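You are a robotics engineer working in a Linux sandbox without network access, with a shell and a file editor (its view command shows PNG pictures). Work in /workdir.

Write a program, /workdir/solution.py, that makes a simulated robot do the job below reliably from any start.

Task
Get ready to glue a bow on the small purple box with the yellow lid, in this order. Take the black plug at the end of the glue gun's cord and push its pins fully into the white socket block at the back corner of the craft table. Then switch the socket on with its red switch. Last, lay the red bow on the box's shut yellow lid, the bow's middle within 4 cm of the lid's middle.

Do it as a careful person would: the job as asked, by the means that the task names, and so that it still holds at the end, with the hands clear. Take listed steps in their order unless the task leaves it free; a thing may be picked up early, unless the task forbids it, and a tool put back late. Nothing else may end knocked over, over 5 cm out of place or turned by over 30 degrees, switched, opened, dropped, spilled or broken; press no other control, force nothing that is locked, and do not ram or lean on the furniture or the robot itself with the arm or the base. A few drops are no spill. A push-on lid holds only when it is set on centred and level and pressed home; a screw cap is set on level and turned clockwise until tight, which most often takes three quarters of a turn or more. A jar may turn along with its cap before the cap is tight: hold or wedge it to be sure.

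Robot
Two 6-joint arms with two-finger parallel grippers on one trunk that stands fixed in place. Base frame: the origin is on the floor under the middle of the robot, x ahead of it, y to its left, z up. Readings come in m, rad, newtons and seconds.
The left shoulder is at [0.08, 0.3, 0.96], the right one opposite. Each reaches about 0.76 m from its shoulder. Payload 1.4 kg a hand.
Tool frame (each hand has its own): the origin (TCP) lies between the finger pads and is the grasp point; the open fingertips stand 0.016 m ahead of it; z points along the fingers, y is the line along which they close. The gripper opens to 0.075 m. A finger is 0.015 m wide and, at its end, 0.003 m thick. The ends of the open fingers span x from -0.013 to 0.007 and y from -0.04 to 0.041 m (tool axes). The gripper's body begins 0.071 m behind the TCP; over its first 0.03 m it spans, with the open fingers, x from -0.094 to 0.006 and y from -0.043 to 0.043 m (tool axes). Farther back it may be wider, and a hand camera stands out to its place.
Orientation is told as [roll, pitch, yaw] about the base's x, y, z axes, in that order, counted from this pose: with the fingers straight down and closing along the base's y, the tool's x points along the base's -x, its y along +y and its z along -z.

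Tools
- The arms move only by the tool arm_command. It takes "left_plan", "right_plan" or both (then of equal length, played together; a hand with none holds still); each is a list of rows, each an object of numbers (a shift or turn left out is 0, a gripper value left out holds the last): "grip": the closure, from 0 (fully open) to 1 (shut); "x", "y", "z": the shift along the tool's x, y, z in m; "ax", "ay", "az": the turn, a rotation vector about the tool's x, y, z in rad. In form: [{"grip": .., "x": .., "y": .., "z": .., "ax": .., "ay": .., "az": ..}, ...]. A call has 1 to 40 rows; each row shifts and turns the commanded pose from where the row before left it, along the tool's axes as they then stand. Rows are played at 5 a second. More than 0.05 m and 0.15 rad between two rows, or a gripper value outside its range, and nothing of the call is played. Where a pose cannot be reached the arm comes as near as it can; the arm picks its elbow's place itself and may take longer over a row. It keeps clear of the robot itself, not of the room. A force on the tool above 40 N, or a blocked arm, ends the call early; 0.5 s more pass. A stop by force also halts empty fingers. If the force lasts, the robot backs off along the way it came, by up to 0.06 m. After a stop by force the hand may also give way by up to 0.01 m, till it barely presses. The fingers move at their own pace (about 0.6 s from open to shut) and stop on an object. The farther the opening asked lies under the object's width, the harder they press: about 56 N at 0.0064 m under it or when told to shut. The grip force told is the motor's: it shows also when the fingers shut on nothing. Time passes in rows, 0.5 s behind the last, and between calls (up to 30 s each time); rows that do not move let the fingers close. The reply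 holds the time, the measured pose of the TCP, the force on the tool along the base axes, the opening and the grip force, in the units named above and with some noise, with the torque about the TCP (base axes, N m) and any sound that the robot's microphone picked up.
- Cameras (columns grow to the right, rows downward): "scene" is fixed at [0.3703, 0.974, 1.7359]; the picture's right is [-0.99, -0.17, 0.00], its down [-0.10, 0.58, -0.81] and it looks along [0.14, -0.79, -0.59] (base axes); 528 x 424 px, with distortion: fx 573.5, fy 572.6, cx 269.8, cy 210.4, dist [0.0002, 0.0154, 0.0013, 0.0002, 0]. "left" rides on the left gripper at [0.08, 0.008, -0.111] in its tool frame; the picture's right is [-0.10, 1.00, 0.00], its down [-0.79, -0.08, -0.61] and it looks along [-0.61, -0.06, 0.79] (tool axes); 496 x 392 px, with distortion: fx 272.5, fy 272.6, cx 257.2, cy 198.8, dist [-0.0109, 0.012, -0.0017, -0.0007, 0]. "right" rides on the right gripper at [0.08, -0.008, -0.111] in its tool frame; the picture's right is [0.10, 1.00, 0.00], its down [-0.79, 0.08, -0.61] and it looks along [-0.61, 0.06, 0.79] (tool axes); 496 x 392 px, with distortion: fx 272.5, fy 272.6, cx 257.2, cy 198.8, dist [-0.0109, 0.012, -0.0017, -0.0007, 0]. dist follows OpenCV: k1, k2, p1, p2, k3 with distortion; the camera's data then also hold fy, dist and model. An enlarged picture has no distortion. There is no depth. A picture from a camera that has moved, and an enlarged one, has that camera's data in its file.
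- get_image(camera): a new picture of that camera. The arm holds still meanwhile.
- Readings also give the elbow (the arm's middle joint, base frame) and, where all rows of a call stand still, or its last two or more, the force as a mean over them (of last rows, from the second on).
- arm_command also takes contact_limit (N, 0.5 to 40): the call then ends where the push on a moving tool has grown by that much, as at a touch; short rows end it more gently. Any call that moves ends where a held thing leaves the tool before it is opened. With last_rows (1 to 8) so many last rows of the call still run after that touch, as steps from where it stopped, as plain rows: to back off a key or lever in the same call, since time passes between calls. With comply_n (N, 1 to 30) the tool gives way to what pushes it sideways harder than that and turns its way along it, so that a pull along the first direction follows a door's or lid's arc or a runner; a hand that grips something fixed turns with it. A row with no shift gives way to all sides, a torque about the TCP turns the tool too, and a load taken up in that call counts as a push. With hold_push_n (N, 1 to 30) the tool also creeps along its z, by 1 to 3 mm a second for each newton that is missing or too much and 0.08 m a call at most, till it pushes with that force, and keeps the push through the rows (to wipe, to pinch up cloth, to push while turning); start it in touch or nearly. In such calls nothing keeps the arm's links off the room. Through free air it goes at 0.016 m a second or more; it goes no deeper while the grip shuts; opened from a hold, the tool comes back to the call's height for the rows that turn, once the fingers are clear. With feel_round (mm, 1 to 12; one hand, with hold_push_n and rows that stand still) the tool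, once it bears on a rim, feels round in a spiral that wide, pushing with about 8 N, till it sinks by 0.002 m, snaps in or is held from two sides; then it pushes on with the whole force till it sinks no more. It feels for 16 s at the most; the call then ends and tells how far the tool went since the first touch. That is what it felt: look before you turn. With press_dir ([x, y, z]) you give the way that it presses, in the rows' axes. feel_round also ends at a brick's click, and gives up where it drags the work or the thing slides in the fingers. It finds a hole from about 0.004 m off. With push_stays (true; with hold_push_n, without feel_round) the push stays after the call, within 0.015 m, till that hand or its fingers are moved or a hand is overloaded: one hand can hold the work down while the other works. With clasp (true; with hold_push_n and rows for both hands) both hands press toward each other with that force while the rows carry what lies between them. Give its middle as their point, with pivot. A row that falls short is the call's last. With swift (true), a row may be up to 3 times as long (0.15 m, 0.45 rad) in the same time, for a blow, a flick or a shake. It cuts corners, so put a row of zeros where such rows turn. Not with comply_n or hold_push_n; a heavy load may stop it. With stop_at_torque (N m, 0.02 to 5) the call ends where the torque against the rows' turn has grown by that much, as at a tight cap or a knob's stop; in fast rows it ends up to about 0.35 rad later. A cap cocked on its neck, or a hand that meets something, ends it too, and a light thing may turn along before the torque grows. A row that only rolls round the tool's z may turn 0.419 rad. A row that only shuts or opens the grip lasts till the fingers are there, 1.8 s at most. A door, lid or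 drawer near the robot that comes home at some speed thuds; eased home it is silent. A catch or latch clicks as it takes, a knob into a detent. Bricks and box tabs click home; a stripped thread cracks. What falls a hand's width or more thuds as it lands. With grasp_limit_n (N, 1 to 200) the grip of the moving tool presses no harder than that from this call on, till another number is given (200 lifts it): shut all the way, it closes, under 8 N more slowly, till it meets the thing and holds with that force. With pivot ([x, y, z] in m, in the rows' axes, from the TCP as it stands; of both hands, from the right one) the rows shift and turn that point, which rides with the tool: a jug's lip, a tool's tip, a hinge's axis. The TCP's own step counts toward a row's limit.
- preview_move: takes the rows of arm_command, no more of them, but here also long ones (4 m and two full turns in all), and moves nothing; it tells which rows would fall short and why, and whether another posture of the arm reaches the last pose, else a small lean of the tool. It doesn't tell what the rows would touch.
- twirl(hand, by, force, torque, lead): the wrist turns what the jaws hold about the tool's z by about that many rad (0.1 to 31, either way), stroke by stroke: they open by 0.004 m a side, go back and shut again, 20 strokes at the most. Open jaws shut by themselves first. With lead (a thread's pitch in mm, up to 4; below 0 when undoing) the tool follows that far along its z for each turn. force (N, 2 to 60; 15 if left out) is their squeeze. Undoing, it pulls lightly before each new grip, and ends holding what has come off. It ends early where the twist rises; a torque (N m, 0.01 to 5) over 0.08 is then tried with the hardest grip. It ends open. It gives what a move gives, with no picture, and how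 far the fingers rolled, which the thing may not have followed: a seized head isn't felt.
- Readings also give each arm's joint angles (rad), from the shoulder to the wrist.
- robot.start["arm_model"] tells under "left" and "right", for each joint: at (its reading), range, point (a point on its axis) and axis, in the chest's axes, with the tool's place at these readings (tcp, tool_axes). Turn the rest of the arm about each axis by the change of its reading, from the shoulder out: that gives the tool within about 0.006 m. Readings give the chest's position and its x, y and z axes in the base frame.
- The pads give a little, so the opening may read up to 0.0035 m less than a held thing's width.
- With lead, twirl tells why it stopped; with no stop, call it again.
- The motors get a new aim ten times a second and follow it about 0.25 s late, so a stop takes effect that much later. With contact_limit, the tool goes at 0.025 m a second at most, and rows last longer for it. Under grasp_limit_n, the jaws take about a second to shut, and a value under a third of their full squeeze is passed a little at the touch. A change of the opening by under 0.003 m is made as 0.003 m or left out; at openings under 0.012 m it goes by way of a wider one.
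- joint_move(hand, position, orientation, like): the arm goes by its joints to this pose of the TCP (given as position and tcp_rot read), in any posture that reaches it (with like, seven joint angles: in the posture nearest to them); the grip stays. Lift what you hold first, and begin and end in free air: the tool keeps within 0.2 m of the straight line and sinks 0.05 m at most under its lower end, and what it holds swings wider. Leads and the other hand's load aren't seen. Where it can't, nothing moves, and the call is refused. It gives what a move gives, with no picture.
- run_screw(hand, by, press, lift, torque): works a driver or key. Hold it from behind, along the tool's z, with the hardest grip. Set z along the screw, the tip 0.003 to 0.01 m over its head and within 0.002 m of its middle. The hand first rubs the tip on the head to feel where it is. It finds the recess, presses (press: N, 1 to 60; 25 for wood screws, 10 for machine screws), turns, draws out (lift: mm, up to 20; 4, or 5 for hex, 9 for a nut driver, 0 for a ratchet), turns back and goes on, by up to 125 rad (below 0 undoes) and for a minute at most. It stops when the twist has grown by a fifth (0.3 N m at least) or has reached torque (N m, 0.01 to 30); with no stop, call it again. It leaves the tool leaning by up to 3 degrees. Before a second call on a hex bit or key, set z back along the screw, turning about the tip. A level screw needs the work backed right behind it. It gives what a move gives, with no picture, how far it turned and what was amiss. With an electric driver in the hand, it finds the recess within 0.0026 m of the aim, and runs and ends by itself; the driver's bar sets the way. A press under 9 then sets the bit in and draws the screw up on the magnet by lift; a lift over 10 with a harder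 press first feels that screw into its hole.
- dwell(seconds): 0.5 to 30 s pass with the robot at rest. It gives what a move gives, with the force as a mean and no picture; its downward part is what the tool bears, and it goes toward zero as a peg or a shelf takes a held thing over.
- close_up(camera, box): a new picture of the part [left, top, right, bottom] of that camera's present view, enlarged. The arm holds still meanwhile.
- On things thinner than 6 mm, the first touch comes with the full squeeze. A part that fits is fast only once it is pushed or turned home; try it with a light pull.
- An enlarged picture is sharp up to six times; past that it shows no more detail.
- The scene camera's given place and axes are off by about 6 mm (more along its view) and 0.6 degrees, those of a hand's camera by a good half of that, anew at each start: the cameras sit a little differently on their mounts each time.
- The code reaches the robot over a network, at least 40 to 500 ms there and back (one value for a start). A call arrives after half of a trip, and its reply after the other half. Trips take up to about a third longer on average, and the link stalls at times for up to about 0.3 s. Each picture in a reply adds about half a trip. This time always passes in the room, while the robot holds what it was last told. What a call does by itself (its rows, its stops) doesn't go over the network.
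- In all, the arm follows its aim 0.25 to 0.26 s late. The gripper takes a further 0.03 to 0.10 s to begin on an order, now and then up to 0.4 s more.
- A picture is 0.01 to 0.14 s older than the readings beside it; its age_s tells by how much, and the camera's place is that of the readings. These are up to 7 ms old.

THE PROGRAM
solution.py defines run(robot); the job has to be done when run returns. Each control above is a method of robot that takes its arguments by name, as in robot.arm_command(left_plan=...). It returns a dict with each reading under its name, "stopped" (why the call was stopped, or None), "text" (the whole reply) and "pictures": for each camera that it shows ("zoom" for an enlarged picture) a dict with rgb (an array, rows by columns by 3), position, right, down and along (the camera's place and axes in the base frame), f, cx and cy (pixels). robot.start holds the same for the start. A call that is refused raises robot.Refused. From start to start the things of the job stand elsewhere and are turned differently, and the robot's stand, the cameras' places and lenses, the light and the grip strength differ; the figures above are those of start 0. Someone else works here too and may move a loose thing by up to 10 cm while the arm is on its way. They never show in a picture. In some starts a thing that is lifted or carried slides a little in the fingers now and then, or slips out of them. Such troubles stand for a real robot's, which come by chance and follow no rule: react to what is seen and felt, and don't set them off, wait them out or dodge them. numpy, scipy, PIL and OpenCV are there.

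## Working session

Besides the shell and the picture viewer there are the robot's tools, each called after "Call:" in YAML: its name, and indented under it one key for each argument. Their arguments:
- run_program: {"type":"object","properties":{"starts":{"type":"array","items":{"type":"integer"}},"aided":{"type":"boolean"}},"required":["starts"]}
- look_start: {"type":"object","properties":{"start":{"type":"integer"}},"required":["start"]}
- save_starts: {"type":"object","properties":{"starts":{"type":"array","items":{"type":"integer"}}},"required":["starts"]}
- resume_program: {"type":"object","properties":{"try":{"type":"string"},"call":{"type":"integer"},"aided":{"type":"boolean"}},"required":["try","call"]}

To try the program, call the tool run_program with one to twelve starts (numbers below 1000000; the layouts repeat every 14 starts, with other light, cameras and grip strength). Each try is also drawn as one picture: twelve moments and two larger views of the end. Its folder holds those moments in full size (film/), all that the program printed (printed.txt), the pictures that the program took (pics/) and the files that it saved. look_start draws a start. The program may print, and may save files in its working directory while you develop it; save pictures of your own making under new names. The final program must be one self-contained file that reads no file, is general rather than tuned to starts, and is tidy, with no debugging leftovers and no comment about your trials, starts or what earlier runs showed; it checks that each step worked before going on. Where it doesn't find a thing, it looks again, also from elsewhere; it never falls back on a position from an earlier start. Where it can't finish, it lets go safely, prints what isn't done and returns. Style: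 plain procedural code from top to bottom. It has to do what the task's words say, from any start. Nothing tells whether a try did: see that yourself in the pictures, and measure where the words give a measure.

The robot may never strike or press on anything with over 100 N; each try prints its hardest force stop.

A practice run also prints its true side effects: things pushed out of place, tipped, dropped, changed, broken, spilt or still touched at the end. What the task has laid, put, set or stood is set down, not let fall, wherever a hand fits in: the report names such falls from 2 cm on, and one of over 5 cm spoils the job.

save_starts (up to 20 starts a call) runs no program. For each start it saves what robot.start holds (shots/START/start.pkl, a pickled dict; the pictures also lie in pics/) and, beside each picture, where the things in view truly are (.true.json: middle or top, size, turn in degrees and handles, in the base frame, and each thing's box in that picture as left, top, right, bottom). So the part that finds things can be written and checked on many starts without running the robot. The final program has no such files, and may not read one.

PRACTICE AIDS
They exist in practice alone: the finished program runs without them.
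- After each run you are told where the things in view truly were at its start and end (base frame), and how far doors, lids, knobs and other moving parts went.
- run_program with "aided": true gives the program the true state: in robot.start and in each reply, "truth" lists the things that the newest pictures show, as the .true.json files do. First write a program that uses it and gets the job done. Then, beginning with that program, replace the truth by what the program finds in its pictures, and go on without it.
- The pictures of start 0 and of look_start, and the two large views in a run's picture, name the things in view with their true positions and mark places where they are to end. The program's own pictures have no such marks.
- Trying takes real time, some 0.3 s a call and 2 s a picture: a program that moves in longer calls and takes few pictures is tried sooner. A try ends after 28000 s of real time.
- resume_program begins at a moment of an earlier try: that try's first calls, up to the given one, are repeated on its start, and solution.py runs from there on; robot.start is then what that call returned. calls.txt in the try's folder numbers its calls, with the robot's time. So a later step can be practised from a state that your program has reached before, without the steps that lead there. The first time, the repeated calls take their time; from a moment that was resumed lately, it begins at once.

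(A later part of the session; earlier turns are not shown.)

```bash
cd /workdir && cat src/20_pics.py src/30_socket.py
```

```text
# ---------------------------------------------------------------- pictures

def camera_pose(picture):
    """A camera's place, and its right, down and along axes as rows."""
    axes = np.array([picture['right'], picture['down'], picture['along']], float)
    return np.array(picture['position'], float), Rotation.from_matrix(axes).as_matrix()


def make_view(picture, camera):
    """A picture without distortion, with its camera's corrected pose (and the tool's, for a hand)."""
    rgb, f, c = picture['rgb'], picture['f'], np.array([picture['cx'], picture['cy']])
    if picture.get('dist') is not None:
        given = np.array([[f, 0, c[0]], [0, picture['fy'], c[1]], [0, 0, 1]])
        plain = np.array([[f, 0, c[0]], [0, f, c[1]], [0, 0, 1]])
        maps = cv2.initUndistortRectifyMap(given, np.array(picture['dist'], float), None, plain,
                                           rgb.shape[1::-1], cv2.CV_32FC1)
        rgb = cv2.remap(rgb, *maps, cv2.INTER_LINEAR, borderMode=cv2.BORDER_REPLICATE)
    t, R = camera_pose(picture)
    if camera in arms:
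        arm = arms[camera]
        R = R @ arm['turn'].T
        t = pose(camera)[0] + R.T @ arm['lens_axes'] @ arm['lens']
    return dict(rgb=cv2.GaussianBlur(rgb.astype(np.float32), (0, 0), 0.7), R=R, t=t, f=f, c=c, camera=camera)


def tool_of(view):
    arm = arms[view['camera']]
    R = view['R'].T @ arm['lens_axes']
    return view['t'] - R @ arm['lens'], R


def moved(view, x):
    """The view with its camera turned by x[:3] and shifted by x[3:6]."""
    return dict(view, R=view['R'] @ turn(x[:3]).T, t=view['t'] + x[3:6])


def correct_readings(view, better):
    """Take over a better pose of a hand's camera as the correction of that hand's readings."""
    arm = arms[view['camera']]
    arm['turn'] = turn(turn_vector(better['R'].T @ view['R'] @ arm['turn']))
    arm['shift'] = arm['shift'] + tool_of(better)[0] - tool_of(view)[0]


def project(view, points):
    d = (points - view['t']) @ view['R'].T
    return view['c'] + view['f'] * d[..., :2] / np.maximum(d[..., 2:], 1e-3)


def on_level(view, pixels, z):
    """Where the rays through these pixels meet a level plane."""
    rays = np.concatenate([(pixels - view['c']) / view['f'], np.ones(pixels.shape[:-1] + (1,))], -1) @ view['R']
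    return view['t'] + rays * (z - view['t'][2]) / np.minimum(rays[..., 2:], -1e-3)


def sample(image, pixels):
    if image.ndim == 3:
        return np.stack([sample(image[..., k], pixels) for k in range(3)], -1)
    return map_coordinates(image, [pixels[..., 1], pixels[..., 0]], order=1, mode='nearest')


def in_picture(view, pixels):
    return np.all((pixels > 2) & (pixels < np.array(view['rgb'].shape[1::-1]) - 3), axis=-1)


def whole_view(camera):
    return make_view(call('get_image', camera=camera)['pictures'][camera], camera)


def close_view(camera, point, radius):
    """An enlarged picture of what lies within a radius of a point."""
    lens = make_view(dict(state['cameras'][camera], dist=None), camera)
    if camera in arms:
        p, R = pose(camera)
        lens.update(t=p + R @ arms[camera]['lens'], R=arms[camera]['lens_axes'] @ R.T)
    size = np.array(lens['rgb'].shape[1::-1])
    depth = max((point - lens['t']) @ lens['R'][2], 0.01)
    half = size * np.clip(radius * lens['f'] / depth / size[1], 1 / 12, 0.49)
    middle = np.clip(project(lens, point), half, size - half)
    box = [int(v) for v in np.r_[middle - half, middle + half]]
    return make_view(call('close_up', camera=camera, box=box)['pictures']['zoom'], camera)


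def measure_mount(hand):
    """Find where a hand's camera truly sits, by where it shows the open fingers. Returns whether they showed."""
    view = whole_view(hand)
    p, R = tool_of(view)
    corners = p + (FINGER_OUTLINE + [0, FULL_OPENING / 2, 0]) * [[[1, 1, 1]], [[1, -1, 1]]] @ R.T
    points = np.linspace(corners[:, :-1], corners[:, 1:], 13)[1::2]
    outward = unit(np.diff(project(view, corners), axis=1))[..., ::-1] * [[[1, -1]], [[-1, 1]]]
    bright, offset = view['rgb'].max(2) / white_of(view).mean(), np.zeros(3)
    for count, step, width in ((12, 0.001, 2), (5, 0.00025, 1.2)):
        offsets = offset + (np.mgrid[(slice(-count, count + 1),) * 3].reshape(3, -1).T * [step, step, 2 * step]) @ view['R']
        pixels = project(view, points - offsets[:, None, None, None])
        contrast = sample(bright, pixels + width * outward) - sample(bright, pixels - width * outward)
        score = np.sqrt(np.maximum(contrast, 0)).mean((1, 2, 3))
        offset = offsets[score.argmax()]
    trace('mount', hand, score.max(), view['R'] @ offset * 1000, (arms[hand]['lens'] + R.T @ offset) * 1000)  #D
    if score.max() > 0.42:
        arms[hand]['lens'] += R.T @ offset
    return score.max() > 0.42


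def look_pose(hand, point, distance, swing=0):
    """A tool pose from which the hand's camera sees a point clear of the fingers, as steeply as can be reached."""
    arm = arms[hand]
    azimuth = heading(point - arm['points'][0]) + swing
    sight = arm['lens'] + distance * unit(np.array([0, -0.33, 1])) @ arm['lens_axes']
    for lean in range(27, 60, 4):
        R = leaning(azimuth, lean)
        if room(hand, point - R @ sight, R) > 0.05:
            break
    return point - R @ sight, R


def colour_mask(view, name):
    r, g, b = np.moveaxis(view['rgb'] / white_of(view), -1, 0)
    if name == 'red':
        return (r > 1.9 * g) & (r > 1.7 * b) & (g < 1.45 * b) & (r > 0.22)
    if name == 'yellow':
        return (g > 2 * b) & (g > 0.68 * r) & (r > 0.95 * g) & (r > 0.22)
    return np.maximum(np.maximum(r, g), b) < 0.42


def white_of(view):
    """The colour of the room's white surfaces in this picture."""
    pixels = view['rgb'][::4, ::4].reshape(-1, 3)
    pale = pixels[(pixels.min(1) > 0.65 * pixels.max(1)) & (pixels.min(1) > 70)]
    return np.median(pale, 0) if len(pale) > 100 else np.full(3, 140.0)


def blobs(view, mask, z, area, cell=0.002, join=0.0, thin=0.0):
    """The patches of a mask as they lie on a level plane, within area = (x0, x1, y0, y1).

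    Gaps narrower than join are closed, and parts narrower than thin are left out.
    """
    x, y = np.meshgrid(np.arange(*area[:2], cell), np.arange(*area[2:], cell), indexing='ij')
    grid = np.stack([x, y, np.full_like(x, z)], -1)
    pixels = project(view, grid)
    plan = ((sample(mask.astype(np.float32), pixels) > 0.5) & in_picture(view, pixels)).astype(np.uint8)
    for operation, width in ((cv2.MORPH_CLOSE, join), (cv2.MORPH_OPEN, thin)):
        if width:
            disc = cv2.getStructuringElement(cv2.MORPH_ELLIPSE, (int(width / cell) | 1,) * 2)
            plan = cv2.morphologyEx(plan, operation, disc)
    count, labels, stats, _ = cv2.connectedComponentsWithStats(plan)
    found = []
    for i in range(1, count):
        if stats[i, cv2.CC_STAT_AREA] >= 8:
            points = grid[labels == i]
            spread, directions = np.linalg.eigh(np.cov(points[:, :2].T))
            width, length = np.sqrt(12 * np.maximum(spread, 0))
            found.append(dict(at=points.mean(0), area=len(points) * cell ** 2, length=length, width=width,
                              heading=heading(directions[:, 1]), points=points))
    return found


def around(point, radius):
    return point[0] - radius, point[0] + radius, point[1] - radius, point[1] + radius


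def search(hand, spots, recognise, what):
    """Look with the scene camera, then with the hand's from several places, till a thing is recognised."""
    for spot in [None] + spots + [None]:
        if spot is not None:
            cross_over(hand, *look_pose(hand, np.array(spot), 0.36), 1.0)
        found = recognise(whole_view('scene' if spot is None else hand))
        if found is not None:
            return found
    raise GiveUp(what + ' was not found')


# ---------------------------------------------------------------- the socket
# A socket is a dict: 'at' is the middle of its face, 'axes' has x toward ON and y along the holes.

def see_holes(view, near, radius):
    """The socket, known by two dark holes in line with the red rocker; None if they don't show."""
    grey = view['rgb'].mean(2)
    ground = cv2.medianBlur(grey.astype(np.uint8), 31)
    area = around(near, radius)
    holes = [b['at'] for b in blobs(view, grey < 0.65 * ground, FACE_Z, area, 0.0005)
             if b['width'] > 0.003 and b['length'] < 0.011]
    rockers = [b['at'] for b in blobs(view, colour_mask(view, 'red'), FACE_Z + 0.007, area) if b['area'] > 2e-4]
    for one in holes:
        for other in holes:
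            span, middle = one - other, (one + other) / 2
            rocker = middle + span * ROCKER_AT[1] / (2 * PIN_OFFSET)
            if 0.015 < np.linalg.norm(span) < 0.025 and any(np.linalg.norm(r - rocker) < 0.02 for r in rockers):
                return dict(at=middle, axes=about_z(heading(span) - 90), holes=np.array([one, other]))
    return None


def recognise_socket(view):
    for blob in blobs(view, colour_mask(view, 'red'), FACE_Z + 0.007, (0.3, 0.85, 0.05, 0.7)):
        if 1.5e-4 < blob['area'] < 2.5e-3:
            socket = see_holes(close_view(view['camera'], blob['at'], 0.11), blob['at'], 0.13)
            if socket is not None:
                return socket
    return None


def fit_socket(view, socket, x, slack):
    """The view with its camera moved (from x on) so that the ring and the holes fall on their pictures.

    slack is how far the camera may be turned from its reading (rad). None if the ring doesn't show.
    """
    grey, white = view['rgb'].mean(2), white_of(view).mean()
    angles = np.radians(np.r_[np.arange(0, 360, 4), np.arange(0, 720, 24)])
    is_ring = np.arange(len(angles)) < 90
    outward = np.c_[np.cos(angles), np.sin(angles), 0 * angles]
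    side = np.where(is_ring, 0, np.where(angles < 6.28, 1, -1))
    centres = socket['at'] + side[:, None] * PIN_OFFSET * socket['axes'][:, 1]
    radii = np.where(is_ring, RING_RADIUS, HOLE_RADIUS)
    index = np.arange(len(angles))

    for reach in (0.008, 0.003, 0.0012, 0.0007):
        steps = np.linspace(-1, 1, 81) * np.where(is_ring, reach, min(reach, 0.0015))[:, None]

        def pixels_at(offset):
            return project(moved(view, x), centres[:, None] + outward[:, None] * (radii[:, None] + steps + offset)[..., None])

        pixels = pixels_at(0)
        inner, outer = sample(grey, pixels_at(-0.0012)), sample(grey, pixels_at(0.0012))
        line = np.minimum(inner, outer) - sample(grey, pixels) - np.abs(inner - outer) / 2
        rim = sample(grey, pixels_at(0.0003)) - sample(grey, pixels_at(-0.0003))
        strength = np.where(is_ring[:, None], line * (inner > 0.5 * white), rim * (inner < 0.6 * outer) * (reach < 0.004))
        best = strength.argmax(1)
        seen = pixels[index, best]
        good = (strength[index, best] > 0.035 * white) & in_picture(view, seen)
        if (good & is_ring).sum() < 25:
            return None

        def misfit(x):
            trial = moved(view, x)
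            edge = centres + unit(on_level(trial, seen, FACE_Z) - centres) * radii[:, None]
            along = unit(project(trial, edge + 0.01 * np.cross(UP, edge - centres)) - project(trial, edge))
            off = project(trial, edge) - seen
            return (off[:, 0] * along[:, 1] - off[:, 1] * along[:, 0])[good]

        x = robust_fit(misfit, x, [slack] * 3 + [0.02] * 3, max(0.4, 400 * reach))
    error = np.abs(misfit(x))[is_ring[good]]
    trace('ring', (error < 0.7).sum(), good[90:].sum(), np.degrees(x[:3]), x[3:] * 1000)  #D
    return moved(view, x) if (error < 0.7).sum() >= 28 else None


def robust_fit(misfit, x, slack, scale):
    """Least squares that makes light of misfits over scale (px); x is held near zero within slack."""
    def residuals(step):
        error = misfit(x + step) / scale
        return np.r_[np.sign(error) * np.sqrt(np.log1p(error ** 2)) * 0.6, (x + step) / slack]
    return x + least_squares(residuals, 0 * x, x_scale=slack, max_nfev=25).x


def sight_socket(socket, fresh=False):
    """Look at the socket with the left hand and correct its readings by it. Returns the view, or None.

    With fresh, the socket's place is taken anew from the picture too.
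    """
    view = close_view('left', socket['at'] + socket['axes'] @ ROCKER_AT / 3, 0.09)
    seen = see_holes(view, socket['at'], 0.14)
    if seen is None:
        return None
    if fresh:
        socket.update(at=seen['at'], axes=seen['axes'])
    holes = socket['at'] + np.outer([PIN_OFFSET, -PIN_OFFSET], socket['axes'][:, 1])
    pixels = project(view, seen['holes'])
    x = least_squares(lambda x: np.r_[(project(moved(view, x), holes) - pixels).ravel(), x[:3] / 0.05, x[3:] / 0.02],
                      np.zeros(6)).x
    better = fit_socket(view, socket, x, 0.08)
    if better is None:
        return None
    correct_readings(view, better)
    if fresh:
        drift = arms['left']['shift'] * [1, 1, 0]
        socket['at'], better['t'] = socket['at'] - drift, better['t'] - drift
        arms['left']['shift'] -= drift
    socket['correction'] = {key: arms['left'][key].copy() for key in ('turn', 'shift')}
    return better


def find_socket():
    socket = search('left', [(0.62, 0.35, FACE_Z), (0.55, 0.25, FACE_Z), (0.6, 0.48, FACE_Z)],
                    recognise_socket, 'the socket')
    for distance, swing in ((0.22, 0), (0.26, 15), (0.2, -15), (0.3, 0)):
        state['shelf_x'] = socket['at'][0] + SHELF_EDGE
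        cross_over('left', *look_pose('left', socket['at'], distance, swing), 0.97)
        if sight_socket(socket, fresh=True) is not None:
            trace('socket', socket['at'], heading(socket['axes'][:, 0]), np.degrees(turn_vector(arms['left']['turn'])), arms['left']['shift'], truth('table socket'))  #D
            return socket
    raise GiveUp('the socket could not be measured')
```

```bash
cd /workdir && cat src/40_plug.py src/60_switch.py src/90_run.py
```

```text
# ---------------------------------------------------------------- seeing the plug
# A plug is a pair: the middle of its body, and its axes.

BODY_POINTS = 100
ROD_PARTS = np.array([[(0, PIN_OFFSET, -0.0205), (PIN_RADIUS, PIN_RADIUS, 0.0105)],     # middles and half sizes
                      [(0, -PIN_OFFSET, -0.0205), (PIN_RADIUS, PIN_RADIUS, 0.0105)],
                      [(-0.026, 0, 0.002), (0.012, SLEEVE_RADIUS, SLEEVE_RADIUS)]])


def outline(view, plug, at, half, radius, count):
    """Points on the silhouette of a rounded box of the plug (plug axes), with their normals in the picture."""
    centre, axes = plug
    eye = axes.T @ (view['t'] - centre) - at
    sight = -unit(eye)
    across = unit(np.cross(sight, [0.3, 0.5, 0.81]))
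    angles = np.linspace(0, 2 * np.pi, 241)[:, None]
    normals = ring = np.cos(angles) * across + np.sin(angles) * np.cross(sight, across)
    for _ in range(5):
        sine = np.minimum((np.abs(normals) @ (half - radius) + radius) / np.linalg.norm(eye), 0.9)[:, None]
        normals = ring * np.sqrt(1 - sine ** 2) - sight * sine
    points = at + np.sign(normals) * (half - radius) + radius * normals
    way = np.r_[0, np.cumsum(np.linalg.norm(np.diff(project(view, centre + points @ axes.T), axis=0), axis=1))]
    stops = (np.arange(count) + 0.5) * way[-1] / count
    points, normals = (np.stack([np.interp(stops, way, v[:, k]) for k in range(3)], 1) for v in (points, normals))
    return points, unit((normals @ axes.T @ view['R'].T)[:, :2])


def plug_edges(view, plug, reach):
    """The outlines of the body, pins and sleeve, and how strong an edge the picture has along their normals."""
    centre, axes = plug
    points, normals = outline(view, plug, np.zeros(3), PLUG_HALF, PLUG_ROUND, BODY_POINTS)
    body = project(view, centre + points @ axes.T).astype(np.float32)
    for at, half in ROD_PARTS:
        rod, facing = outline(view, plug, at, half, half.min(), 30)
        free = [cv2.pointPolygonTest(body, tuple(u), True) < -4 for u in project(view, centre + rod @ axes.T).tolist()]
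        free &= rod[:, 0] > SLEEVE_END
        points, normals = np.vstack([points, rod[free]]), np.vstack([normals, facing[free]])
    pixels = project(view, centre + points @ axes.T)
    scale = view['f'] / ((centre - view['t']) @ view['R'][2])
    steps = np.arange(-int(2 * reach * scale) - 5, int(2 * reach * scale) + 6) / 2
    colours = sample(view['rgb'], pixels[:, None] + steps[:, None] * normals[:, None]) / white_of(view)
    inner, outer = colours[:, :-6], colours[:, 6:]
    like_metal = np.minimum(inner, outer).mean(2) > 0.35
    like_black = np.where(outer.mean(2) > inner.mean(2), 1, 0.4) * (inner.min(2) < 0.85)
    on_pin = (np.arange(len(points)) >= BODY_POINTS) & (points[:, 0] > -0.01)
    strength = np.sqrt(((outer - inner) ** 2).mean(2)) * np.where(on_pin[:, None], like_metal, like_black)
    return points, normals, pixels, steps[3:-3], strength * in_picture(view, pixels)[:, None]


def shift_plug(view, plug, reach):
    """Where, up to reach across the view and a little nearer or farther, the body's outline meets most edges."""
    centre, axes = plug
    depth = (centre - view['t']) @ view['R'][2]
    grid = np.arange(-reach, reach + 1e-6, 0.0005) * view['f'] / depth
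    shifts = np.stack(np.meshgrid(grid, grid), -1).reshape(-1, 2)
    places = []
    for nearer in (0.92, 0.96, 1, 1.04, 1.08):
        trial = view['t'] + (centre - view['t']) * nearer
        _, normals, _, steps, strength = plug_edges(view, (trial, axes), 1.6 * reach)
        votes = cv2.blur(np.minimum(strength[:BODY_POINTS], 0.15), (7, 1))
        columns = np.clip(((shifts @ normals[:BODY_POINTS].T - steps[0]) * 2 + 0.5).astype(int), 0, len(steps) - 1)
        score = votes[np.arange(BODY_POINTS), columns].sum(1)
        places.append((score.max(), trial + shifts[score.argmax()] @ view['R'][:2] * depth * nearer / view['f']))
    return max(places, key=lambda place: place[0])[1]


def settle_plug(view, plug, slack):
    """Draw the outline onto the edges near it. Returns the plug, the share of the body's outline that fits, and a merit.

    The body alone looks much the same in several poses, so the merit counts the pins' tips and the sleeve too.
    """
    (centre, axes), x = plug, np.zeros(6)
    scale = view['f'] / ((centre - view['t']) @ view['R'][2])
    for near in (0.0025, 0.0015, 0.001, 0.0005, 0.0004)[int(max(slack) < 0.15):]:
        points, normals, pixels, steps, strength = plug_edges(view, (centre + x[:3], axes @ turn(x[3:])), near)
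        peak = np.clip(strength.argmax(1), 1, len(steps) - 2)
        before, top, after = (strength[np.arange(len(peak)), peak + k] for k in (-1, 0, 1))
        good = (top > 0.035) & (top >= before) & (top >= after)
        offset = steps[peak] + (before - after) / np.minimum(4 * (before - 2 * top + after), -1e-9)
        seen = pixels + offset[:, None] * normals

        def misfit(x):
            return ((project(view, centre + x[:3] + points @ (axes @ turn(x[3:])).T) - seen) * normals).sum(1) * good

        x = robust_fit(misfit, x, np.r_[[0.01] * 3, slack], max(0.5, 0.4 * near * scale))
    fits = good & (np.abs(misfit(x)) < 1)
    marks = fits[(points[:, 2] < PIN_TIPS[2] + 0.004) | (points[:, 0] < -PLUG_HALF[0] - 0.001)]
    share = fits[:BODY_POINTS].mean()
    return (centre + x[:3], axes @ turn(x[3:])), share, share + 0.03 * (marks - 0.4).sum()


def fit_plug(view, guesses, reach, slack):
    """Fit the plug to a close view from guesses up to reach off. Returns the best, and the share of it that fits.

    slack is how far it may be turned from a guess about its own axes (rad).
    """
    fits = [settle_plug(view, (shift_plug(view, guess, reach), guess[1]), slack) for guess in guesses]
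    return max(fits, key=lambda fit: fit[2])[:2]


def shape_guesses(view, near, floor, pitch):
    """The poses, resting on a floor at this pitch, in which the plug's shape best covers what is dark."""
    level = floor - (about_y(pitch) @ PIN_TIPS)[2]
    near = on_level(view, project(view, near), level)
    scale = view['f'] / ((near - view['t']) @ view['R'][2])
    shrink = min(1, 1200 / scale)
    size = int(0.04 * scale * shrink)
    dark = np.pad(cv2.resize(colour_mask(view, 'black').astype(np.float32), None, fx=shrink, fy=shrink,
                             interpolation=cv2.INTER_AREA), size)
    covers, poses = [], []
    for yaw in range(0, 360, 10):
        axes, shape = about_z(yaw) @ about_y(pitch), np.zeros((2 * size + 1,) * 2, np.uint8)
        for at, half in ((np.zeros(3), PLUG_HALF), ROD_PARTS[-1]):
            polygon = project(view, near + outline(view, (near, axes), at, half, 0.005, 24)[0] @ axes.T)
            cv2.fillPoly(shape, [np.int32(((polygon - project(view, near)) * shrink + size) * 16)], 1, shift=4)
        border = cv2.dilate(shape, np.ones((int(0.006 * scale * shrink) | 1,) * 2)) - shape
        _, cover, _, pixel = cv2.minMaxLoc(cv2.matchTemplate(dark, np.float32(shape - 1.0 * border), cv2.TM_CCORR))
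        covers.append(cover / shape.sum())
        poses.append((on_level(view, (np.array(pixel) + 0.5) / shrink - 0.5, level), axes))
    peaks = (covers >= np.roll(covers, 1)) & (covers >= np.roll(covers, -1)) & (np.array(covers) > 0.6)
    return [poses[i] for i in np.argsort(covers)[::-1] if peaks[i]][:4]


def see_plug(view, near, socket):
    """The plug's pose from a close view: on its pins, or tipped onto either end. None if it doesn't show."""
    floor = ground(near, socket)
    for pitches, least in (((0,), 0.82), ((0, 45, -42), 0.68)):
        guesses = [guess for pitch in pitches for guess in shape_guesses(view, near, floor, pitch)]
        if guesses:
            (centre, axes), share = fit_plug(view, guesses, 0.004, [0.08, 0.12, 0.2])
            trace('see_plug', len(guesses), share, centre, heading(axes[:, 1]) - 180, -np.degrees(np.arcsin(axes[2, 0])), truth('glue gun plug'))  #D
            if share > least and abs(centre[2] - floor - 0.03) < 0.045:
                return centre, axes
    return None


def ground(points, socket):
    """The height of what lies under these points: the chest, the socket block or the table."""
    offsets = ((points - socket['at']) @ socket['axes'])[..., :2]
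    on_block = np.all(np.abs(offsets - BLOCK_AT) < BLOCK_HALF, axis=-1)
    return np.where(offsets[..., 1] < CHEST_EDGE, CHEST_Z, np.where(on_block, FACE_Z, TABLE_Z))


def recognise_plug(view, socket):
    dark = colour_mask(view, 'black')
    for floor in (CHEST_Z, TABLE_Z, FACE_Z):
        found = [b for b in blobs(view, dark, floor + 0.028, (0.15, 0.8, -0.25, 0.6), join=0.004, thin=0.018)
                 if 6e-4 < b['area'] < 4.5e-3 and ground(b['at'], socket) == floor]
        for blob in sorted(found, key=lambda b: abs(b['area'] - 1.9e-3))[:3]:
            plug = see_plug(close_view(view['camera'], blob['at'], 0.055), blob['at'], socket)
            if plug is not None:
                return plug
    return None


# ---------------------------------------------------------------- the switch

def see_rocker(socket):
    """Look at the rocker. Returns where its middle lies, and whether it is on.

    Its far end is raised when it is off, so its picture then reaches farther over the socket's face.
    """
    rocker, axes = socket['at'] + socket['axes'] @ ROCKER_AT, socket['axes']
    travel('left', rocker + 0.075 * UP, pointing(socket), pace=0.015)
    view = close_view('left', rocker, 0.045)
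    found = [b['points'] for b in blobs(view, colour_mask(view, 'red'), FACE_Z, around(rocker, 0.05), 0.0005)
             if b['area'] > 2e-5]
    if not found:
        return rocker, False
    (near, right, _), (far, left, _) = np.percentile((np.vstack(found) - rocker) @ axes, [0.5, 99.5], axis=0)
    eye = (view['t'] - rocker) @ axes
    raised = eye[2] * (far - near - ROCKER_LENGTH) / (far - eye[0])
    trace('rocker', np.array([near, far, right, left]) * 1000, 'raised', raised * 1000, truth('socket switch'))  #D
    ahead = np.clip(near + ROCKER_LENGTH / 2, -0.007, 0.007)
    return rocker + axes @ [ahead, (left + right) / 2, 0], raised < 0.0025


def switch_on(socket):
    heard.clear()
    rocker, _ = see_rocker(socket)
    for attempt, (ahead, newtons) in enumerate(((0.014, 8), (0.008, 12), (0.019, 12), (0.002, 14), (0.012, 20))):
        poke(socket, rocker + socket['axes'] @ [ahead, 0, 0.006], newtons)
        rocker, on = see_rocker(socket)
        if on and (attempt > 1 or any('click' in sound for sound in heard)):
            return
    raise GiveUp('the switch does not go over')


def run(robot):
    robot = Recorder(robot)  #D
    set_up(robot)
    to_do = ['push the plug into the socket', 'switch the socket on', 'lay the bow on the lid']
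    try:
        for hand in ('right', 'left'):
            measured = measure_mount(hand)
            park(hand)
            if not measured:
                measure_mount(hand)
        socket = find_socket()
        plug_in(socket)
        to_do.pop(0)
        switch_on(socket)
        to_do.pop(0)
        park('left')
        lay_bow()
        to_do.pop(0)
        park('right')
        print('All done.')
    except (GiveUp, robot.Refused) as reason:
        print(f"Not done: {'; '.join(to_do)} ({reason}).")
        whole_view('scene'); whole_view('left')  #D
        for hand in arms:
            put_back(hand)
            park(hand)
    finally:  #D
        robot.save()  #D
```

```bash
cd /workdir && cat src/50_plugin.py
```

```text
# ---------------------------------------------------------------- plugging in

GRASP_AT = np.array([-0.005, 0, 0.008])     # the TCP in the plug's axes: the fingertips stay above its underside


def find_plug(socket, attempt):
    """Find the plug, and measure it from close above with the left hand."""
    def recognise(view):
        return recognise_plug(view, socket)

    spots = [socket['at'] + socket['axes'] @ [x, y, 0] for x, y in ((-0.18, -0.27), (-0.12, -0.05), (-0.1, -0.32),
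                                                                    (-0.25, -0.38), (-0.26, -0.1))]
    for swing in np.roll([0, 20, -20, 10], -attempt):
        near = search('left', spots, recognise, 'the plug')[0]
        cross_over('left', *look_pose('left', near, 0.21, swing), 0.97)
        plug = see_plug(close_view('left', near, 0.065), near, socket) or recognise(whole_view('left'))
        if plug is not None:
            return plug
    raise GiveUp('the plug could not be measured')


def grasp_pose(plug, lean):
    """The tool's pose round a plug whose x points away from the hand."""
    return plug[0] + plug[1] @ GRASP_AT, plug[1] @ leaning(0, lean)


def over_socket(socket, lean, height):
    """The tool's pose with the plug, held at this lean, upright at a height over the holes."""
    return grasp_pose((socket['at'] + height * UP - PIN_TIPS, socket['axes']), lean)


def margin(p, R, socket):
    """How far the left arm's joints are from their limits at this pose; negative if the hand would meet the ground."""
    balls, radii = hand_balls(p, R, FULL_OPENING)
    return room('left', p, R) if R[2, 2] < -0.5 and np.all(balls[:, 2] - radii > ground(balls, socket)) else -1.0


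def turned(plug, degrees):
    return plug[0], plug[1] @ about_z(degrees)


def direct_grasp(plug, socket, least):
    """The best grasp that also serves at the socket: the side that the hand comes from (0 or 180), and its lean."""
    options = []
    for lean in range(36, 54, 3):
        at_socket = room('left', *over_socket(socket, lean, 0.03))
        for side, liking in ((0, 0.15), (180, 0)):
            at_plug = margin(*grasp_pose(turned(plug, side), lean), socket)
            if at_plug > least and at_socket > 0.3:
                options.append((min(at_plug, 0.4) + 2 * min(at_socket, 0.45) + liking - 0.02 * lean, side, lean))
    return max(options)[1:] if options else None


def passing_grasp(plug, socket, home):
    """A grasp with which the plug can be set down at home, turned so as to have a direct grasp there.

    Returns the side, the lean and the tool's pose at home.
    """
    place = home + (plug[0][2] - ground(plug[0], socket)) * UP
    for least in (0.4, 0.2, 0.08):
        for yaw in sorted(range(-120, 121, 20), key=abs):
            ends, options = (plug, (place, about_z(yaw) @ plug[1])), []
            if direct_grasp(ends[1], socket, least) is not None:
                for side in (0, 180):
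                    for lean in range(-30, 100, 10):
                        poses = [grasp_pose(turned(end, side), lean) for end in ends]
                        options.append((min(margin(*end, socket) for end in poses), side, lean, poses[1]))
            if options and max(options)[0] > least:
                return max(options)[1:]
    raise GiveUp('no grasp of the plug can be reached')


def grasp_plug(plug, lean):
    """Bring the open fingers round the plug under the camera's eye and shut them. Returns the plug in tool axes."""
    def short_of_plug(back):
        p, R = grasp_pose(plug, lean)
        return p + back * unit(UP - R[:, 2]), R

    grip('left', FULL_OPENING)
    p, R = short_of_plug(0.07)
    cross_over('left', p, R, max(p[2] + 0.03, CARRYING_Z['left']))
    back, reach = 0.07, 0.02
    for _ in range(9):
        view = close_view('left', plug[0], 0.03 + reach)
        plug, share = fit_plug(view, [plug], reach, [0.04, 0.04, 0.06])
        p, R = grasp_pose(plug, lean)
        error = p - pose('left')[0]
        trace('grasp', back, share, error * 1000, np.degrees(turn_vector(R @ pose('left')[1].T)), plug[0], truth('glue gun plug'))  #D
        if share < 0.45:
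            return None
        if np.all(np.abs(error @ plug[1]) < [0.003, 0.002, 0.002]):
            break
        if back:
            back, reach = max(back - 0.035, 0), 0.01
            travel('left', *short_of_plug(back), pace=0.012)
        else:
            nudge('left', 0.8 * error)
    p, R = tool_of(view)
    take_hold('left')
    trace('gap', state['left_finger_gap'], state['left_finger_force'])  #D
    return (R.T @ (plug[0] - p) * [1, 0, 1], leaning(0, lean).T) if holds_plug() else None


def holds_plug():
    return 0.031 < state['left_finger_gap'] < 0.039


def held_plug(view, held, anew):
    """Measure the plug between the fingers (with anew, wherever it may have slid). Returns it in tool axes, or None."""
    p, R = tool_of(view)
    square = about_y(np.degrees(np.arctan2(held[1][0, 2], held[1][2, 2]))) @ np.diag([1.0, np.sign(held[1][1, 1]), 1])
    guesses = [(p + R @ held[0], R @ square @ about_y(pitch)) for pitch in (range(-18, 19, 6) if anew else [0])]
    (centre, axes), share = fit_plug(view, guesses, 0.01 if anew else 0.003, [0.012, 0.08, 0.012])
    trace('held', share, R.T @ (centre - p) * 1000, np.degrees(turn_vector(square.T @ R.T @ axes)), np.degrees(np.arctan2(held[1][0, 2], held[1][2, 2])))  #D
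    return (R.T @ (centre - p), R.T @ axes) if share > 0.55 else None


def plug_over_socket(socket, held, anew=False):
    """One look at the held plug and the socket.

    Returns the plug in tool axes and its pin tips from the holes, or twice None if it has slid out of sight.
    """
    p, R = pose('left')
    centre = p + R @ held[0]
    view = close_view('left', (centre + socket['at']) / 2, 0.028 + 0.4 * (centre[2] - FACE_Z))
    better = fit_socket(view, socket, np.zeros(6), 0.015)
    if better is not None:
        correct_readings(view, better)
        view = better
    held = held_plug(view, held, anew) or (None if anew else held_plug(view, held, True))
    if held is None or not holds_plug():
        return None, None
    p, R = tool_of(view)
    tips = socket['axes'].T @ (p + R @ (held[0] + held[1] @ PIN_TIPS) - socket['at'])
    trace('tips', tips * 1000, np.degrees(turn_vector(R @ held[1] @ socket['axes'].T)), 'true', true_tips(), 'lag', (arms['left']['aim'] - joints('left')) * 1000)  #D
    return held, tips


def upright_pose(socket, held, tips):
    R = socket['axes'] @ held[1].T
    return socket['at'] + socket['axes'] @ tips - R @ (held[0] + held[1] @ PIN_TIPS), R


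def carry_plug(socket, lean):
    """Bring the held plug over the socket, coming in from the front. Returns whether it got there."""
    p, R = over_socket(socket, lean, 0.06)
    front = np.r_[(p + socket['axes'] @ [-0.11, -0.05, 0])[:2], CARRYING_Z['left']]
    stopped = rise('left', CARRYING_Z['left']) or travel('left', front, R)
    arms['left'].update({key: value.copy() for key, value in socket['correction'].items()})
    return not (stopped or travel('left', p, R)) and holds_plug()


def lower_pins(socket, held, aim):
    """From just above, set the pins down at aim (from the holes) and work them in. Returns whether they went in."""
    steps_on_face, pressed = 0, False
    for _ in range(26):
        held, tips = plug_over_socket(socket, held)
        if held is None:
            return False
        off = np.linalg.norm(tips[:2])
        if tips[2] < -0.006 and off < 0.004 and pressed:
            return True
        if steps_on_face > 7 or steps_on_face and off > 0.009:
            return False
        pressed = tips[2] < -0.003 and off < 0.004 and not pressed
        if pressed:
            press('left', 16)
            continue
        error = aim - tips[:2]
        swing = 0.5 * turn_vector(socket['axes'] @ (pose('left')[1] @ held[1]).T)
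        if tips[2] > 0.002:
            ready = abs(error[0]) < 0.002 and abs(error[1]) < 0.0008
            step = [0.6 * error[0], 0.6 * error[1], -0.005 if tips[2] > 0.011 else -0.003 * (ready or tips[2] > 0.007)]
        else:
            step, swing = [-tips[0] * (0.3 if tips[0] < 0 else 1), 0.6 * error[1], -0.0025], 0 * swing
            steps_on_face += 1
        if nudge('left', socket['axes'] @ step, swing):
            return False
    return False


def enter_holes(socket, held):
    """Bring the pins into the holes. Returns whether they went in.

    They are set down a little short of the holes, since the hand slides forward as it bears down.
    """
    for aim in np.array([(-1.5, 0), (-3, 0), (-1.5, 0), (-2, 1), (-2, -1), (-5, 0), (0, 0), (-2, 0)]) / 1000:
        held, tips = plug_over_socket(socket, held, anew=True)
        if held is None:
            return False
        p, R = upright_pose(socket, held, np.r_[aim, 0.022])
        if margin(p - 0.03 * UP, R, socket) < 0.1 or np.linalg.norm(held[0]) > 0.02:
            return False
        if travel('left', p, R, pace=0.01):
            return False
        if lower_pins(socket, held, aim):
            return True
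        p, R = pose('left')
        travel('left', p + 0.02 * UP, R, pace=0.01)
        renew_aim('left')
    return False


def snapped():
    return any('snap' in sound for sound in heard)


def pointing(socket):
    """Tool axes for work at the socket, with the fingers as steep as can be reached there."""
    leans = [lean for lean in range(33, 54, 3) if room('left', *over_socket(socket, lean, 0.03)) > 0.4]
    return socket['axes'] @ leaning(0, min(leans, default=54))


def poke(socket, point, newtons):
    """Press on a point with the shut fingertips."""
    R = pointing(socket)
    p = point - R @ FINGERTIP
    grip('left', 0)
    travel('left', p + 0.035 * UP, R, pace=0.015)
    travel('left', p + 0.014 * UP, R, pace=0.007)
    sounds = len(heard)
    if touch_down('left', p, 0.018) and len(heard) == sounds:
        trace('poke', (pose('left')[0] - p) * 1000)  #D
        press('left', newtons)
    travel('left', pose('left')[0] + 0.03 * UP, R, pace=0.015)
    renew_aim('left')


def plug_stands_out(socket):
    """How far the plug stands out of the socket, seen from close by; None if its pins are not in the holes."""
    travel('left', socket['at'] + 0.08 * UP - 0.005 * socket['axes'][:, 0], pointing(socket), pace=0.015)
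    view = close_view('left', socket['at'] + 0.015 * UP, 0.05)
    better = fit_socket(view, socket, np.zeros(6), 0.015)
    if better is not None:
        correct_readings(view, better)
        view = better
    guesses = [turned((socket['at'] + 0.018 * UP, socket['axes']), side) for side in (0, 180)]
    (centre, axes), share = fit_plug(view, guesses, 0.012, [0.02, 0.05, 0.02])
    sight = centre - view['t']
    offset = view['t'] + sight * ((socket['at'] - view['t'])[:2] @ sight[:2]) / (sight[:2] @ sight[:2]) - socket['at']
    trace('in socket', share, offset * 1000, (centre - socket['at']) * 1000, truth('glue gun plug'))  #D
    if share < 0.5 or np.linalg.norm(offset[:2]) > 0.003 or np.linalg.norm((centre - socket['at'])[:2]) > 0.01:
        return None
    return offset[2] - PLUG_HALF[2] if offset[2] < 0.028 else None


def seat_plug(socket):
    """See that the plug is home, pressing on its top while it isn't. False if it doesn't stand in the holes."""
    for newtons in (36, 39, 42, 46, None):
        gap = plug_stands_out(socket)
        if gap is None:
            return False
        if gap < (0.003 if snapped() else 0.001):
            return True
        if newtons is not None:
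            poke(socket, socket['at'] + (gap + 2 * PLUG_HALF[2]) * UP - 0.002 * socket['axes'][:, 0], newtons)
    raise GiveUp('the plug does not go home')


def plug_in(socket):
    """Plug in. A plug that lies awkwardly, or has slid in the fingers, is set down and taken anew."""
    home = None
    for attempt in range(8):
        heard.clear()
        plug = find_plug(socket, attempt)
        if home is None:
            home = np.r_[plug[0][:2], ground(plug[0], socket)]
        grasp = direct_grasp(plug, socket, 0.05)
        side, lean, goal = (*grasp, None) if grasp else passing_grasp(plug, socket, home)
        trace('choice', side, lean, goal and (goal[0], heading(goal[1][:, 1]) - 90))  #D
        held = grasp_plug(turned(plug, side), lean)
        if held is not None and goal is not None:
            set_down('left', *goal)
            let_go('left')
        elif held is not None and carry_plug(socket, lean) and enter_holes(socket, held):
            for newtons in (35, 38):
                if holds_plug() and not snapped():
                    press('left', newtons)
                    trace('pressed', newtons, snapped())  #D
            let_go('left')
            if seat_plug(socket):
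                return
        else:
            put_back('left')
    raise GiveUp('the plug got away too often')
```

```bash
cd /workdir && cat src/70_bow.py; cat src/dev.py
```

```text
# ---------------------------------------------------------------- the lid and the bow
# Each is a dict: 'at' is its middle, 'heading' that of its long side.

BOW_OPENING = 0.046


def see_lid(view):
    """The lid: the place where its rectangle best covers what is yellow at its height. None if it doesn't show."""
    cell = 0.004
    x, y = np.meshgrid(np.arange(0.1, 0.95, cell), np.arange(-0.8, 0.2, cell), indexing='ij')
    grid = np.stack([x, y, np.full_like(x, LID_Z)], -1)
    pixels = project(view, grid)
    yellow, black = (sample(colour_mask(view, name).astype(np.float32), pixels) for name in ('yellow', 'black'))
    plan = np.float32(np.where(yellow > 0.5, 1, -1.0 * (black < 0.5)) * in_picture(view, pixels))
    offsets = np.stack(np.meshgrid(*[np.arange(-36, 37) * cell] * 2, indexing='ij'), -1)
    best = (0, None)
    for yaw in range(0, 180, 3):
        outside = (np.abs(offsets @ about_z(yaw)[:2, :2]) - LID_HALF).max(-1)
        shape = np.float32(np.where(outside < 0, 1, -1.0 * (outside < 0.016)))
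        score = cv2.filter2D(plan, -1, shape, borderType=cv2.BORDER_CONSTANT)
        score *= cv2.filter2D(np.float32(yellow), -1, np.float32(outside < 0)) > 0.3 * (outside < 0).sum()
        if score.max() > best[0]:
            best = score.max(), dict(at=grid.reshape(-1, 3)[score.argmax()], heading=yaw)
    trace('see_lid', best[0] * cell ** 2 / (4 * LID_HALF.prod()), best[1], truth('keepsake box'))  #D
    return best[1] if best[0] * cell ** 2 > 0.45 * 4 * LID_HALF.prod() else None


def fit_lid(view, lid):
    """The view with its camera moved so that the lid's edges fall on their pictures; None if too few do."""
    axes, x = about_z(lid['heading']), np.zeros(6)
    outward = np.repeat([[1.0, 0, 0], [-1, 0, 0], [0, 1, 0], [0, -1, 0]], 20, 0)
    along = np.cross(UP, outward)
    points = lid['at'] + ((outward + along * np.tile(np.linspace(-0.85, 0.85, 20), 4)[:, None]) * np.r_[LID_HALF, 0]) @ axes.T
    outward, along = outward @ axes.T, along @ axes.T
    points -= np.outer(((view['t'] - points) * outward).sum(1) > 0, LID_THICKNESS * UP)
    yellow, black = (colour_mask(view, name).astype(np.float32) for name in ('yellow', 'black'))
    for reach in (0.025, 0.01, 0.004):
        steps = np.linspace(-reach, reach, 81)[:, None]
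        pixels = project(moved(view, x), points[:, None] + steps * outward[:, None])
        inside = sample(yellow, pixels)
        index = np.cumsum(inside - 0.5, 1).argmax(1)
        seen, beyond = (pixels[np.arange(80), np.clip(index + k, 0, 80)] for k in (0, 8))
        good = (index > 3) & (index < 77) & in_picture(view, beyond) & (sample(black, beyond) < 0.5)
        if good.sum() < 25:
            return None

        def misfit(x):
            edge = project(moved(view, x), points)
            line = unit(project(moved(view, x), points + 0.01 * along) - edge)
            return ((edge - seen)[:, 0] * line[:, 1] - (edge - seen)[:, 1] * line[:, 0])[good]

        x = robust_fit(misfit, x, [0.05] * 3 + [0.02] * 3, max(1, 300 * reach))
    fitting = (np.abs(misfit(x)) < 2).sum()
    trace('fit_lid', fitting, good.reshape(4, 20).sum(1), np.degrees(x[:3]), x[3:] * 1000)  #D
    return moved(view, x) if fitting >= 30 else None


def sight_lid():
    """Measure the lid with the right hand and correct its readings by it. Returns the lid and the view, or None."""
    view = whole_view('right')
    lid = see_lid(view)
    better = None if lid is None else fit_lid(view, lid)
    if better is None:
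        return None
    correct_readings(view, better)
    drift = arms['right']['shift'] * [1, 1, 0]
    lid['at'], better['t'] = lid['at'] - drift, better['t'] - drift
    arms['right']['shift'] -= drift
    trace('lid', lid, np.degrees(turn_vector(arms['right']['turn'])), arms['right']['shift'] * 1000)  #D
    return lid, better


def find_lid():
    spots = [(0.48, -0.43, LID_Z), (0.5, -0.28, LID_Z), (0.4, -0.52, LID_Z)]
    for distance, swing in ((0.3, 0), (0.33, 15), (0.28, -15)):
        near = search('right', spots, see_lid, 'the box')['at']
        cross_over('right', *look_pose('right', near, distance, swing), 1.03)
        sighted = sight_lid()
        if sighted is not None:
            return sighted
    raise GiveUp('the lid could not be measured')


def from_box(points, lid):
    """How far points lie from the box under this lid, its knob taken in."""
    offsets = (points - lid['at']) @ about_z(lid['heading'])
    offsets[..., :2] = np.abs(offsets[..., :2])
    return np.linalg.norm(np.maximum(offsets - np.r_[LID_HALF, 0], 0), axis=-1)


def see_bow(view, near, radius):
    """The bow, known by its two red loops, on the level of a point that it lies near. None if it doesn't show."""
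    found = blobs(view, colour_mask(view, 'red'), near[2], around(near, radius), 0.001, join=0.016)
    for b in found: trace('  red', b['at'], b['length'], b['width'], b['area'] * 1e4, b['heading'])  #D
    found = [b for b in found if 0.045 < b['length'] < 0.095 and 0.012 < b['width'] < 0.5 * b['length']]
    trace('see_bow', len(found), truth('bow'))  #D
    return min(found, key=lambda b: np.linalg.norm(b['at'] - near), default=None)


def recognise_bow(view):
    for blob in blobs(view, colour_mask(view, 'red'), BOW_Z, (0.2, 0.8, -0.62, 0.25), join=0.016):
        if 2e-4 < blob['area'] < 2e-3:
            bow = see_bow(close_view(view['camera'], blob['at'], 0.07), blob['at'], 0.07)
            if bow is not None:
                return bow
    return None


def find_bow():
    """Find the bow on the chest, and measure it from close above with the right hand."""
    spots = [(0.5, -0.22, CHEST_Z), (0.6, -0.2, CHEST_Z), (0.42, -0.1, CHEST_Z), (0.55, -0.35, CHEST_Z)]
    for swing in (0, 20, -20):
        near = search('right', spots, recognise_bow, 'the red bow')['at']
        cross_over('right', *look_pose('right', near, 0.3, swing), 1.01)
        bow = see_bow(close_view('right', near, 0.08), near, 0.08) or recognise_bow(whole_view('right'))
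        if bow is not None:
            return bow
    raise GiveUp('the red bow could not be measured')


def over_lid(lid, lean):
    """Tool axes for laying the bow on the lid, not pointing at its knob, and the lean that comes nearest to this one."""
    straight = heading(lid['at'] - arms['right']['points'][0])
    off = (lid['heading'] - straight + 90) % 180 - 90
    azimuth = straight + np.sign(off) * max(abs(off) - 45, 0)
    while lean < 55 and room('right', lid['at'] + 0.03 * UP, leaning(azimuth, lean)) < 0.2:
        lean += 3
    return leaning(azimuth, lean), lean


def choose_bow_grasp(bow, lid):
    """How far the fingers' azimuth is turned from the bow's heading, and their lean."""
    least, options = over_lid(lid, 10)[1], []
    for skew in (0, 10, -10, 20, -20, 30, -30, 40, -40):
        for side in (0, 180):
            for lean in range(5, 50, 5):
                R = leaning(bow['heading'] + side + skew, lean)
                p = bow['at'] - BOW_HEIGHT * UP - R @ FINGERTIP
                balls, radii = hand_balls(p, R, BOW_OPENING)
                clearance = (from_box(balls, lid) - radii).min()
                spare = room('right', p + 0.01 * UP, R) if clearance > 0 else -1
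                if spare > 0.05:
                    cost = (skew / 25) ** 2 + max(lean - 15, 0) / 15 + max(least - lean, 0) / 35
                    options.append((cost - 6 * min(spare, 0.3) - 150 * min(clearance, 0.018), side + skew, lean))
    if not options:
        raise GiveUp('no grasp of the bow can be reached')
    return min(options)[1:]


def grasp_bow(bow, lid):
    """Set the open fingertips down on both sides of the bow's knot and shut them. Returns their lean, or None."""
    skew, lean = choose_bow_grasp(bow, lid)
    R, at = leaning(bow['heading'] + skew, lean), bow['at']
    trace('bow grasp', heading(R[:, 1]) - 90, skew % 180, lean)  #D

    def tool_at(height):
        return at + (height - BOW_HEIGHT) * UP - R @ FINGERTIP

    grip('right', BOW_OPENING)
    if cross_over('right', tool_at(0.07), R, 1.01):
        return None
    for height in (0.035, 0.014, 0.014, 0.014, None):
        bow = see_bow(close_view('right', at, 0.06), at, 0.06)
        if bow is None or np.linalg.norm(bow['at'] - at) > 0.04:
            return None
        at = bow['at']
        error = tool_at(0) - pose('right')[0]
        trace('bow error', error * 1000)  #D
        if height is None or np.linalg.norm(error) < 0.007:
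            break
        if rise('right', tool_at(0.022)[2]) or travel('right', tool_at(height), R, pace=0.01):
            return None
        if height < 0.02:
            if not touch_down('right', tool_at(0), 0.02):
                return None
            p, axes = pose('right')
            trace('touched', p + axes @ FINGERTIP, at)  #D
            arms['right']['shift'][2] += at[2] - BOW_HEIGHT - (p + axes @ FINGERTIP)[2]
    take_hold('right', grasp_limit_n=20)
    trace('gap', state['right_finger_gap'], state['right_finger_force'])  #D
    return lean if holds('right') else None


def set_bow_down(lid, lean):
    """Carry the bow to the middle of the lid and set it down there. Returns whether it did."""
    close = False
    for _ in range(8):
        R, lean = over_lid(lid, lean)
        p = lid['at'] - R @ FINGERTIP
        cross_over('right', p + 0.04 * UP if close else p - 0.12 * R[:, 2], R, 1.0 if close else 1.02)
        if not holds('right'):
            return False
        sighted = sight_lid()
        expected, lid = lid, (sighted or find_lid())[0]
        still = sighted is not None and np.linalg.norm(lid['at'] - expected['at']) < 0.025
        if close and still:
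            p = lid['at'] - R @ FINGERTIP
            travel('right', p + 0.014 * UP, R, pace=0.01)
            return holds('right') and touch_down('right', p, 0.015) and holds('right')
        close = still
    return False


def lay_bow():
    """Lay the bow on the lid and check its place; a bow that got away or lies too far out is taken up again."""
    laid = False
    for attempts_left in range(5, -1, -1):
        lid, view = find_lid()
        bow = see_bow(view, lid['at'] + BOW_HEIGHT * UP, 0.12)
        if bow is not None and from_box(bow['at'] - BOW_HEIGHT * UP, lid) > 0:
            bow = None
        trace('laid', bow and (bow['at'] - lid['at']) * 1000, laid)  #D
        if laid and bow is not None and np.linalg.norm((bow['at'] - lid['at'])[:2]) < 0.027:
            return
        if attempts_left:
            lean = grasp_bow(bow or find_bow(), lid)
            laid = lean is not None and set_bow_down(lid, lean)
            if laid:
                let_go('right')
            else:
                put_back('right')
    raise GiveUp('the bow got away too often')




import pickle, sys
np.set_printoptions(precision=4, suppress=True, linewidth=200)
TRUTH = {}
STEPS = ('plug', 'bow')
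LOG = []
VERBOSE = 'OFFLINE' in globals()
PROBES = []


class Recorder:
    def __init__(self, robot):
        self.robot, self.start, self.Refused, self.n = robot, robot.start, robot.Refused, 0
        self.note(robot.start)

    def note(self, reply):
        for t in reply.get('truth') or []:
            if t['name'] != 'bow' or t['centre'][1] < 0.3:
                TRUTH[t['name']] = dict(t, n=self.n)

    def __getattr__(self, name):
        def method(**kw):
            reply = getattr(self.robot, name)(**kw)
            self.n += 1
            self.note(reply)
            extra = [l for l in reply['text'].split('\n') if not l.startswith(('left', 'right', 'chest', 'clock', 'stopped', 'stops so far', 'taken')) and 'times; it' not in l]
            if extra: trace('   text:', extra)
            return reply
        return method

    def save(self):
        pickle.dump(PROBES, open('probes.pkl', 'wb'))
        open('trace.txt', 'w').write('\n'.join(LOG) + '\n')


def truth(name):
    t = TRUTH.get(name)
    return None if t is None else ' '.join(str(t.get(k)) for k in ('centre', 'yaw', 'tilt', 'foot_top_z', 'now') if k in t) + ('' if t['n'] == state['robot'].n else ' (old)')


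def true_tips():
    t, s = TRUTH.get('glue gun plug'), TRUTH.get('table socket')
    if t is None or s is None: return None
    d = (np.array(t['centre']) - s['centre']) * 1000
    return f"[{d[0]:.0f} {d[1]:.0f} {(t['centre'][2] - 0.0215 - 0.802) * 1000:.1f}] yaw {t['yaw']:.0f} tilt {t['tilt']}"


def trace(*a):
    def f(x):
        if isinstance(x, np.ndarray): return '[' + ' '.join(f'{v:.1f}' if np.abs(x).max() > 1.2 else f'{v:.3f}' for v in x.ravel()) + ']'
        return f'{x:.3f}' if isinstance(x, (float, np.floating)) else str(x)
    line = ' '.join([f"#{getattr(state.get('robot'), 'n', 0)}", *map(f, a)])
    LOG.append(line)
    if VERBOSE: print(line)


def probed(fn):
    def wrapper(view, *a, **k):
        out = fn(view, *a, **k)
        PROBES.append(dict(fn=fn.__name__, n=state['robot'].n, view=dict(view, rgb=np.round(view['rgb']).astype(np.uint8)), a=pickle.loads(pickle.dumps(a)), k=k,
                           out=dict(out, rgb=None) if isinstance(out, dict) and 'rgb' in out else out, truth=dict(TRUTH), arms=pickle.loads(pickle.dumps(arms))))
        return out
    return wrapper


if 'OFFLINE' not in globals():
    for _name in ('fit_plug', 'fit_socket', 'see_plug', 'see_holes', 'see_lid', 'fit_lid', 'see_bow', 'rocker_is_on'):
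        if _name in globals(): globals()[_name] = probed(globals()[_name])
```

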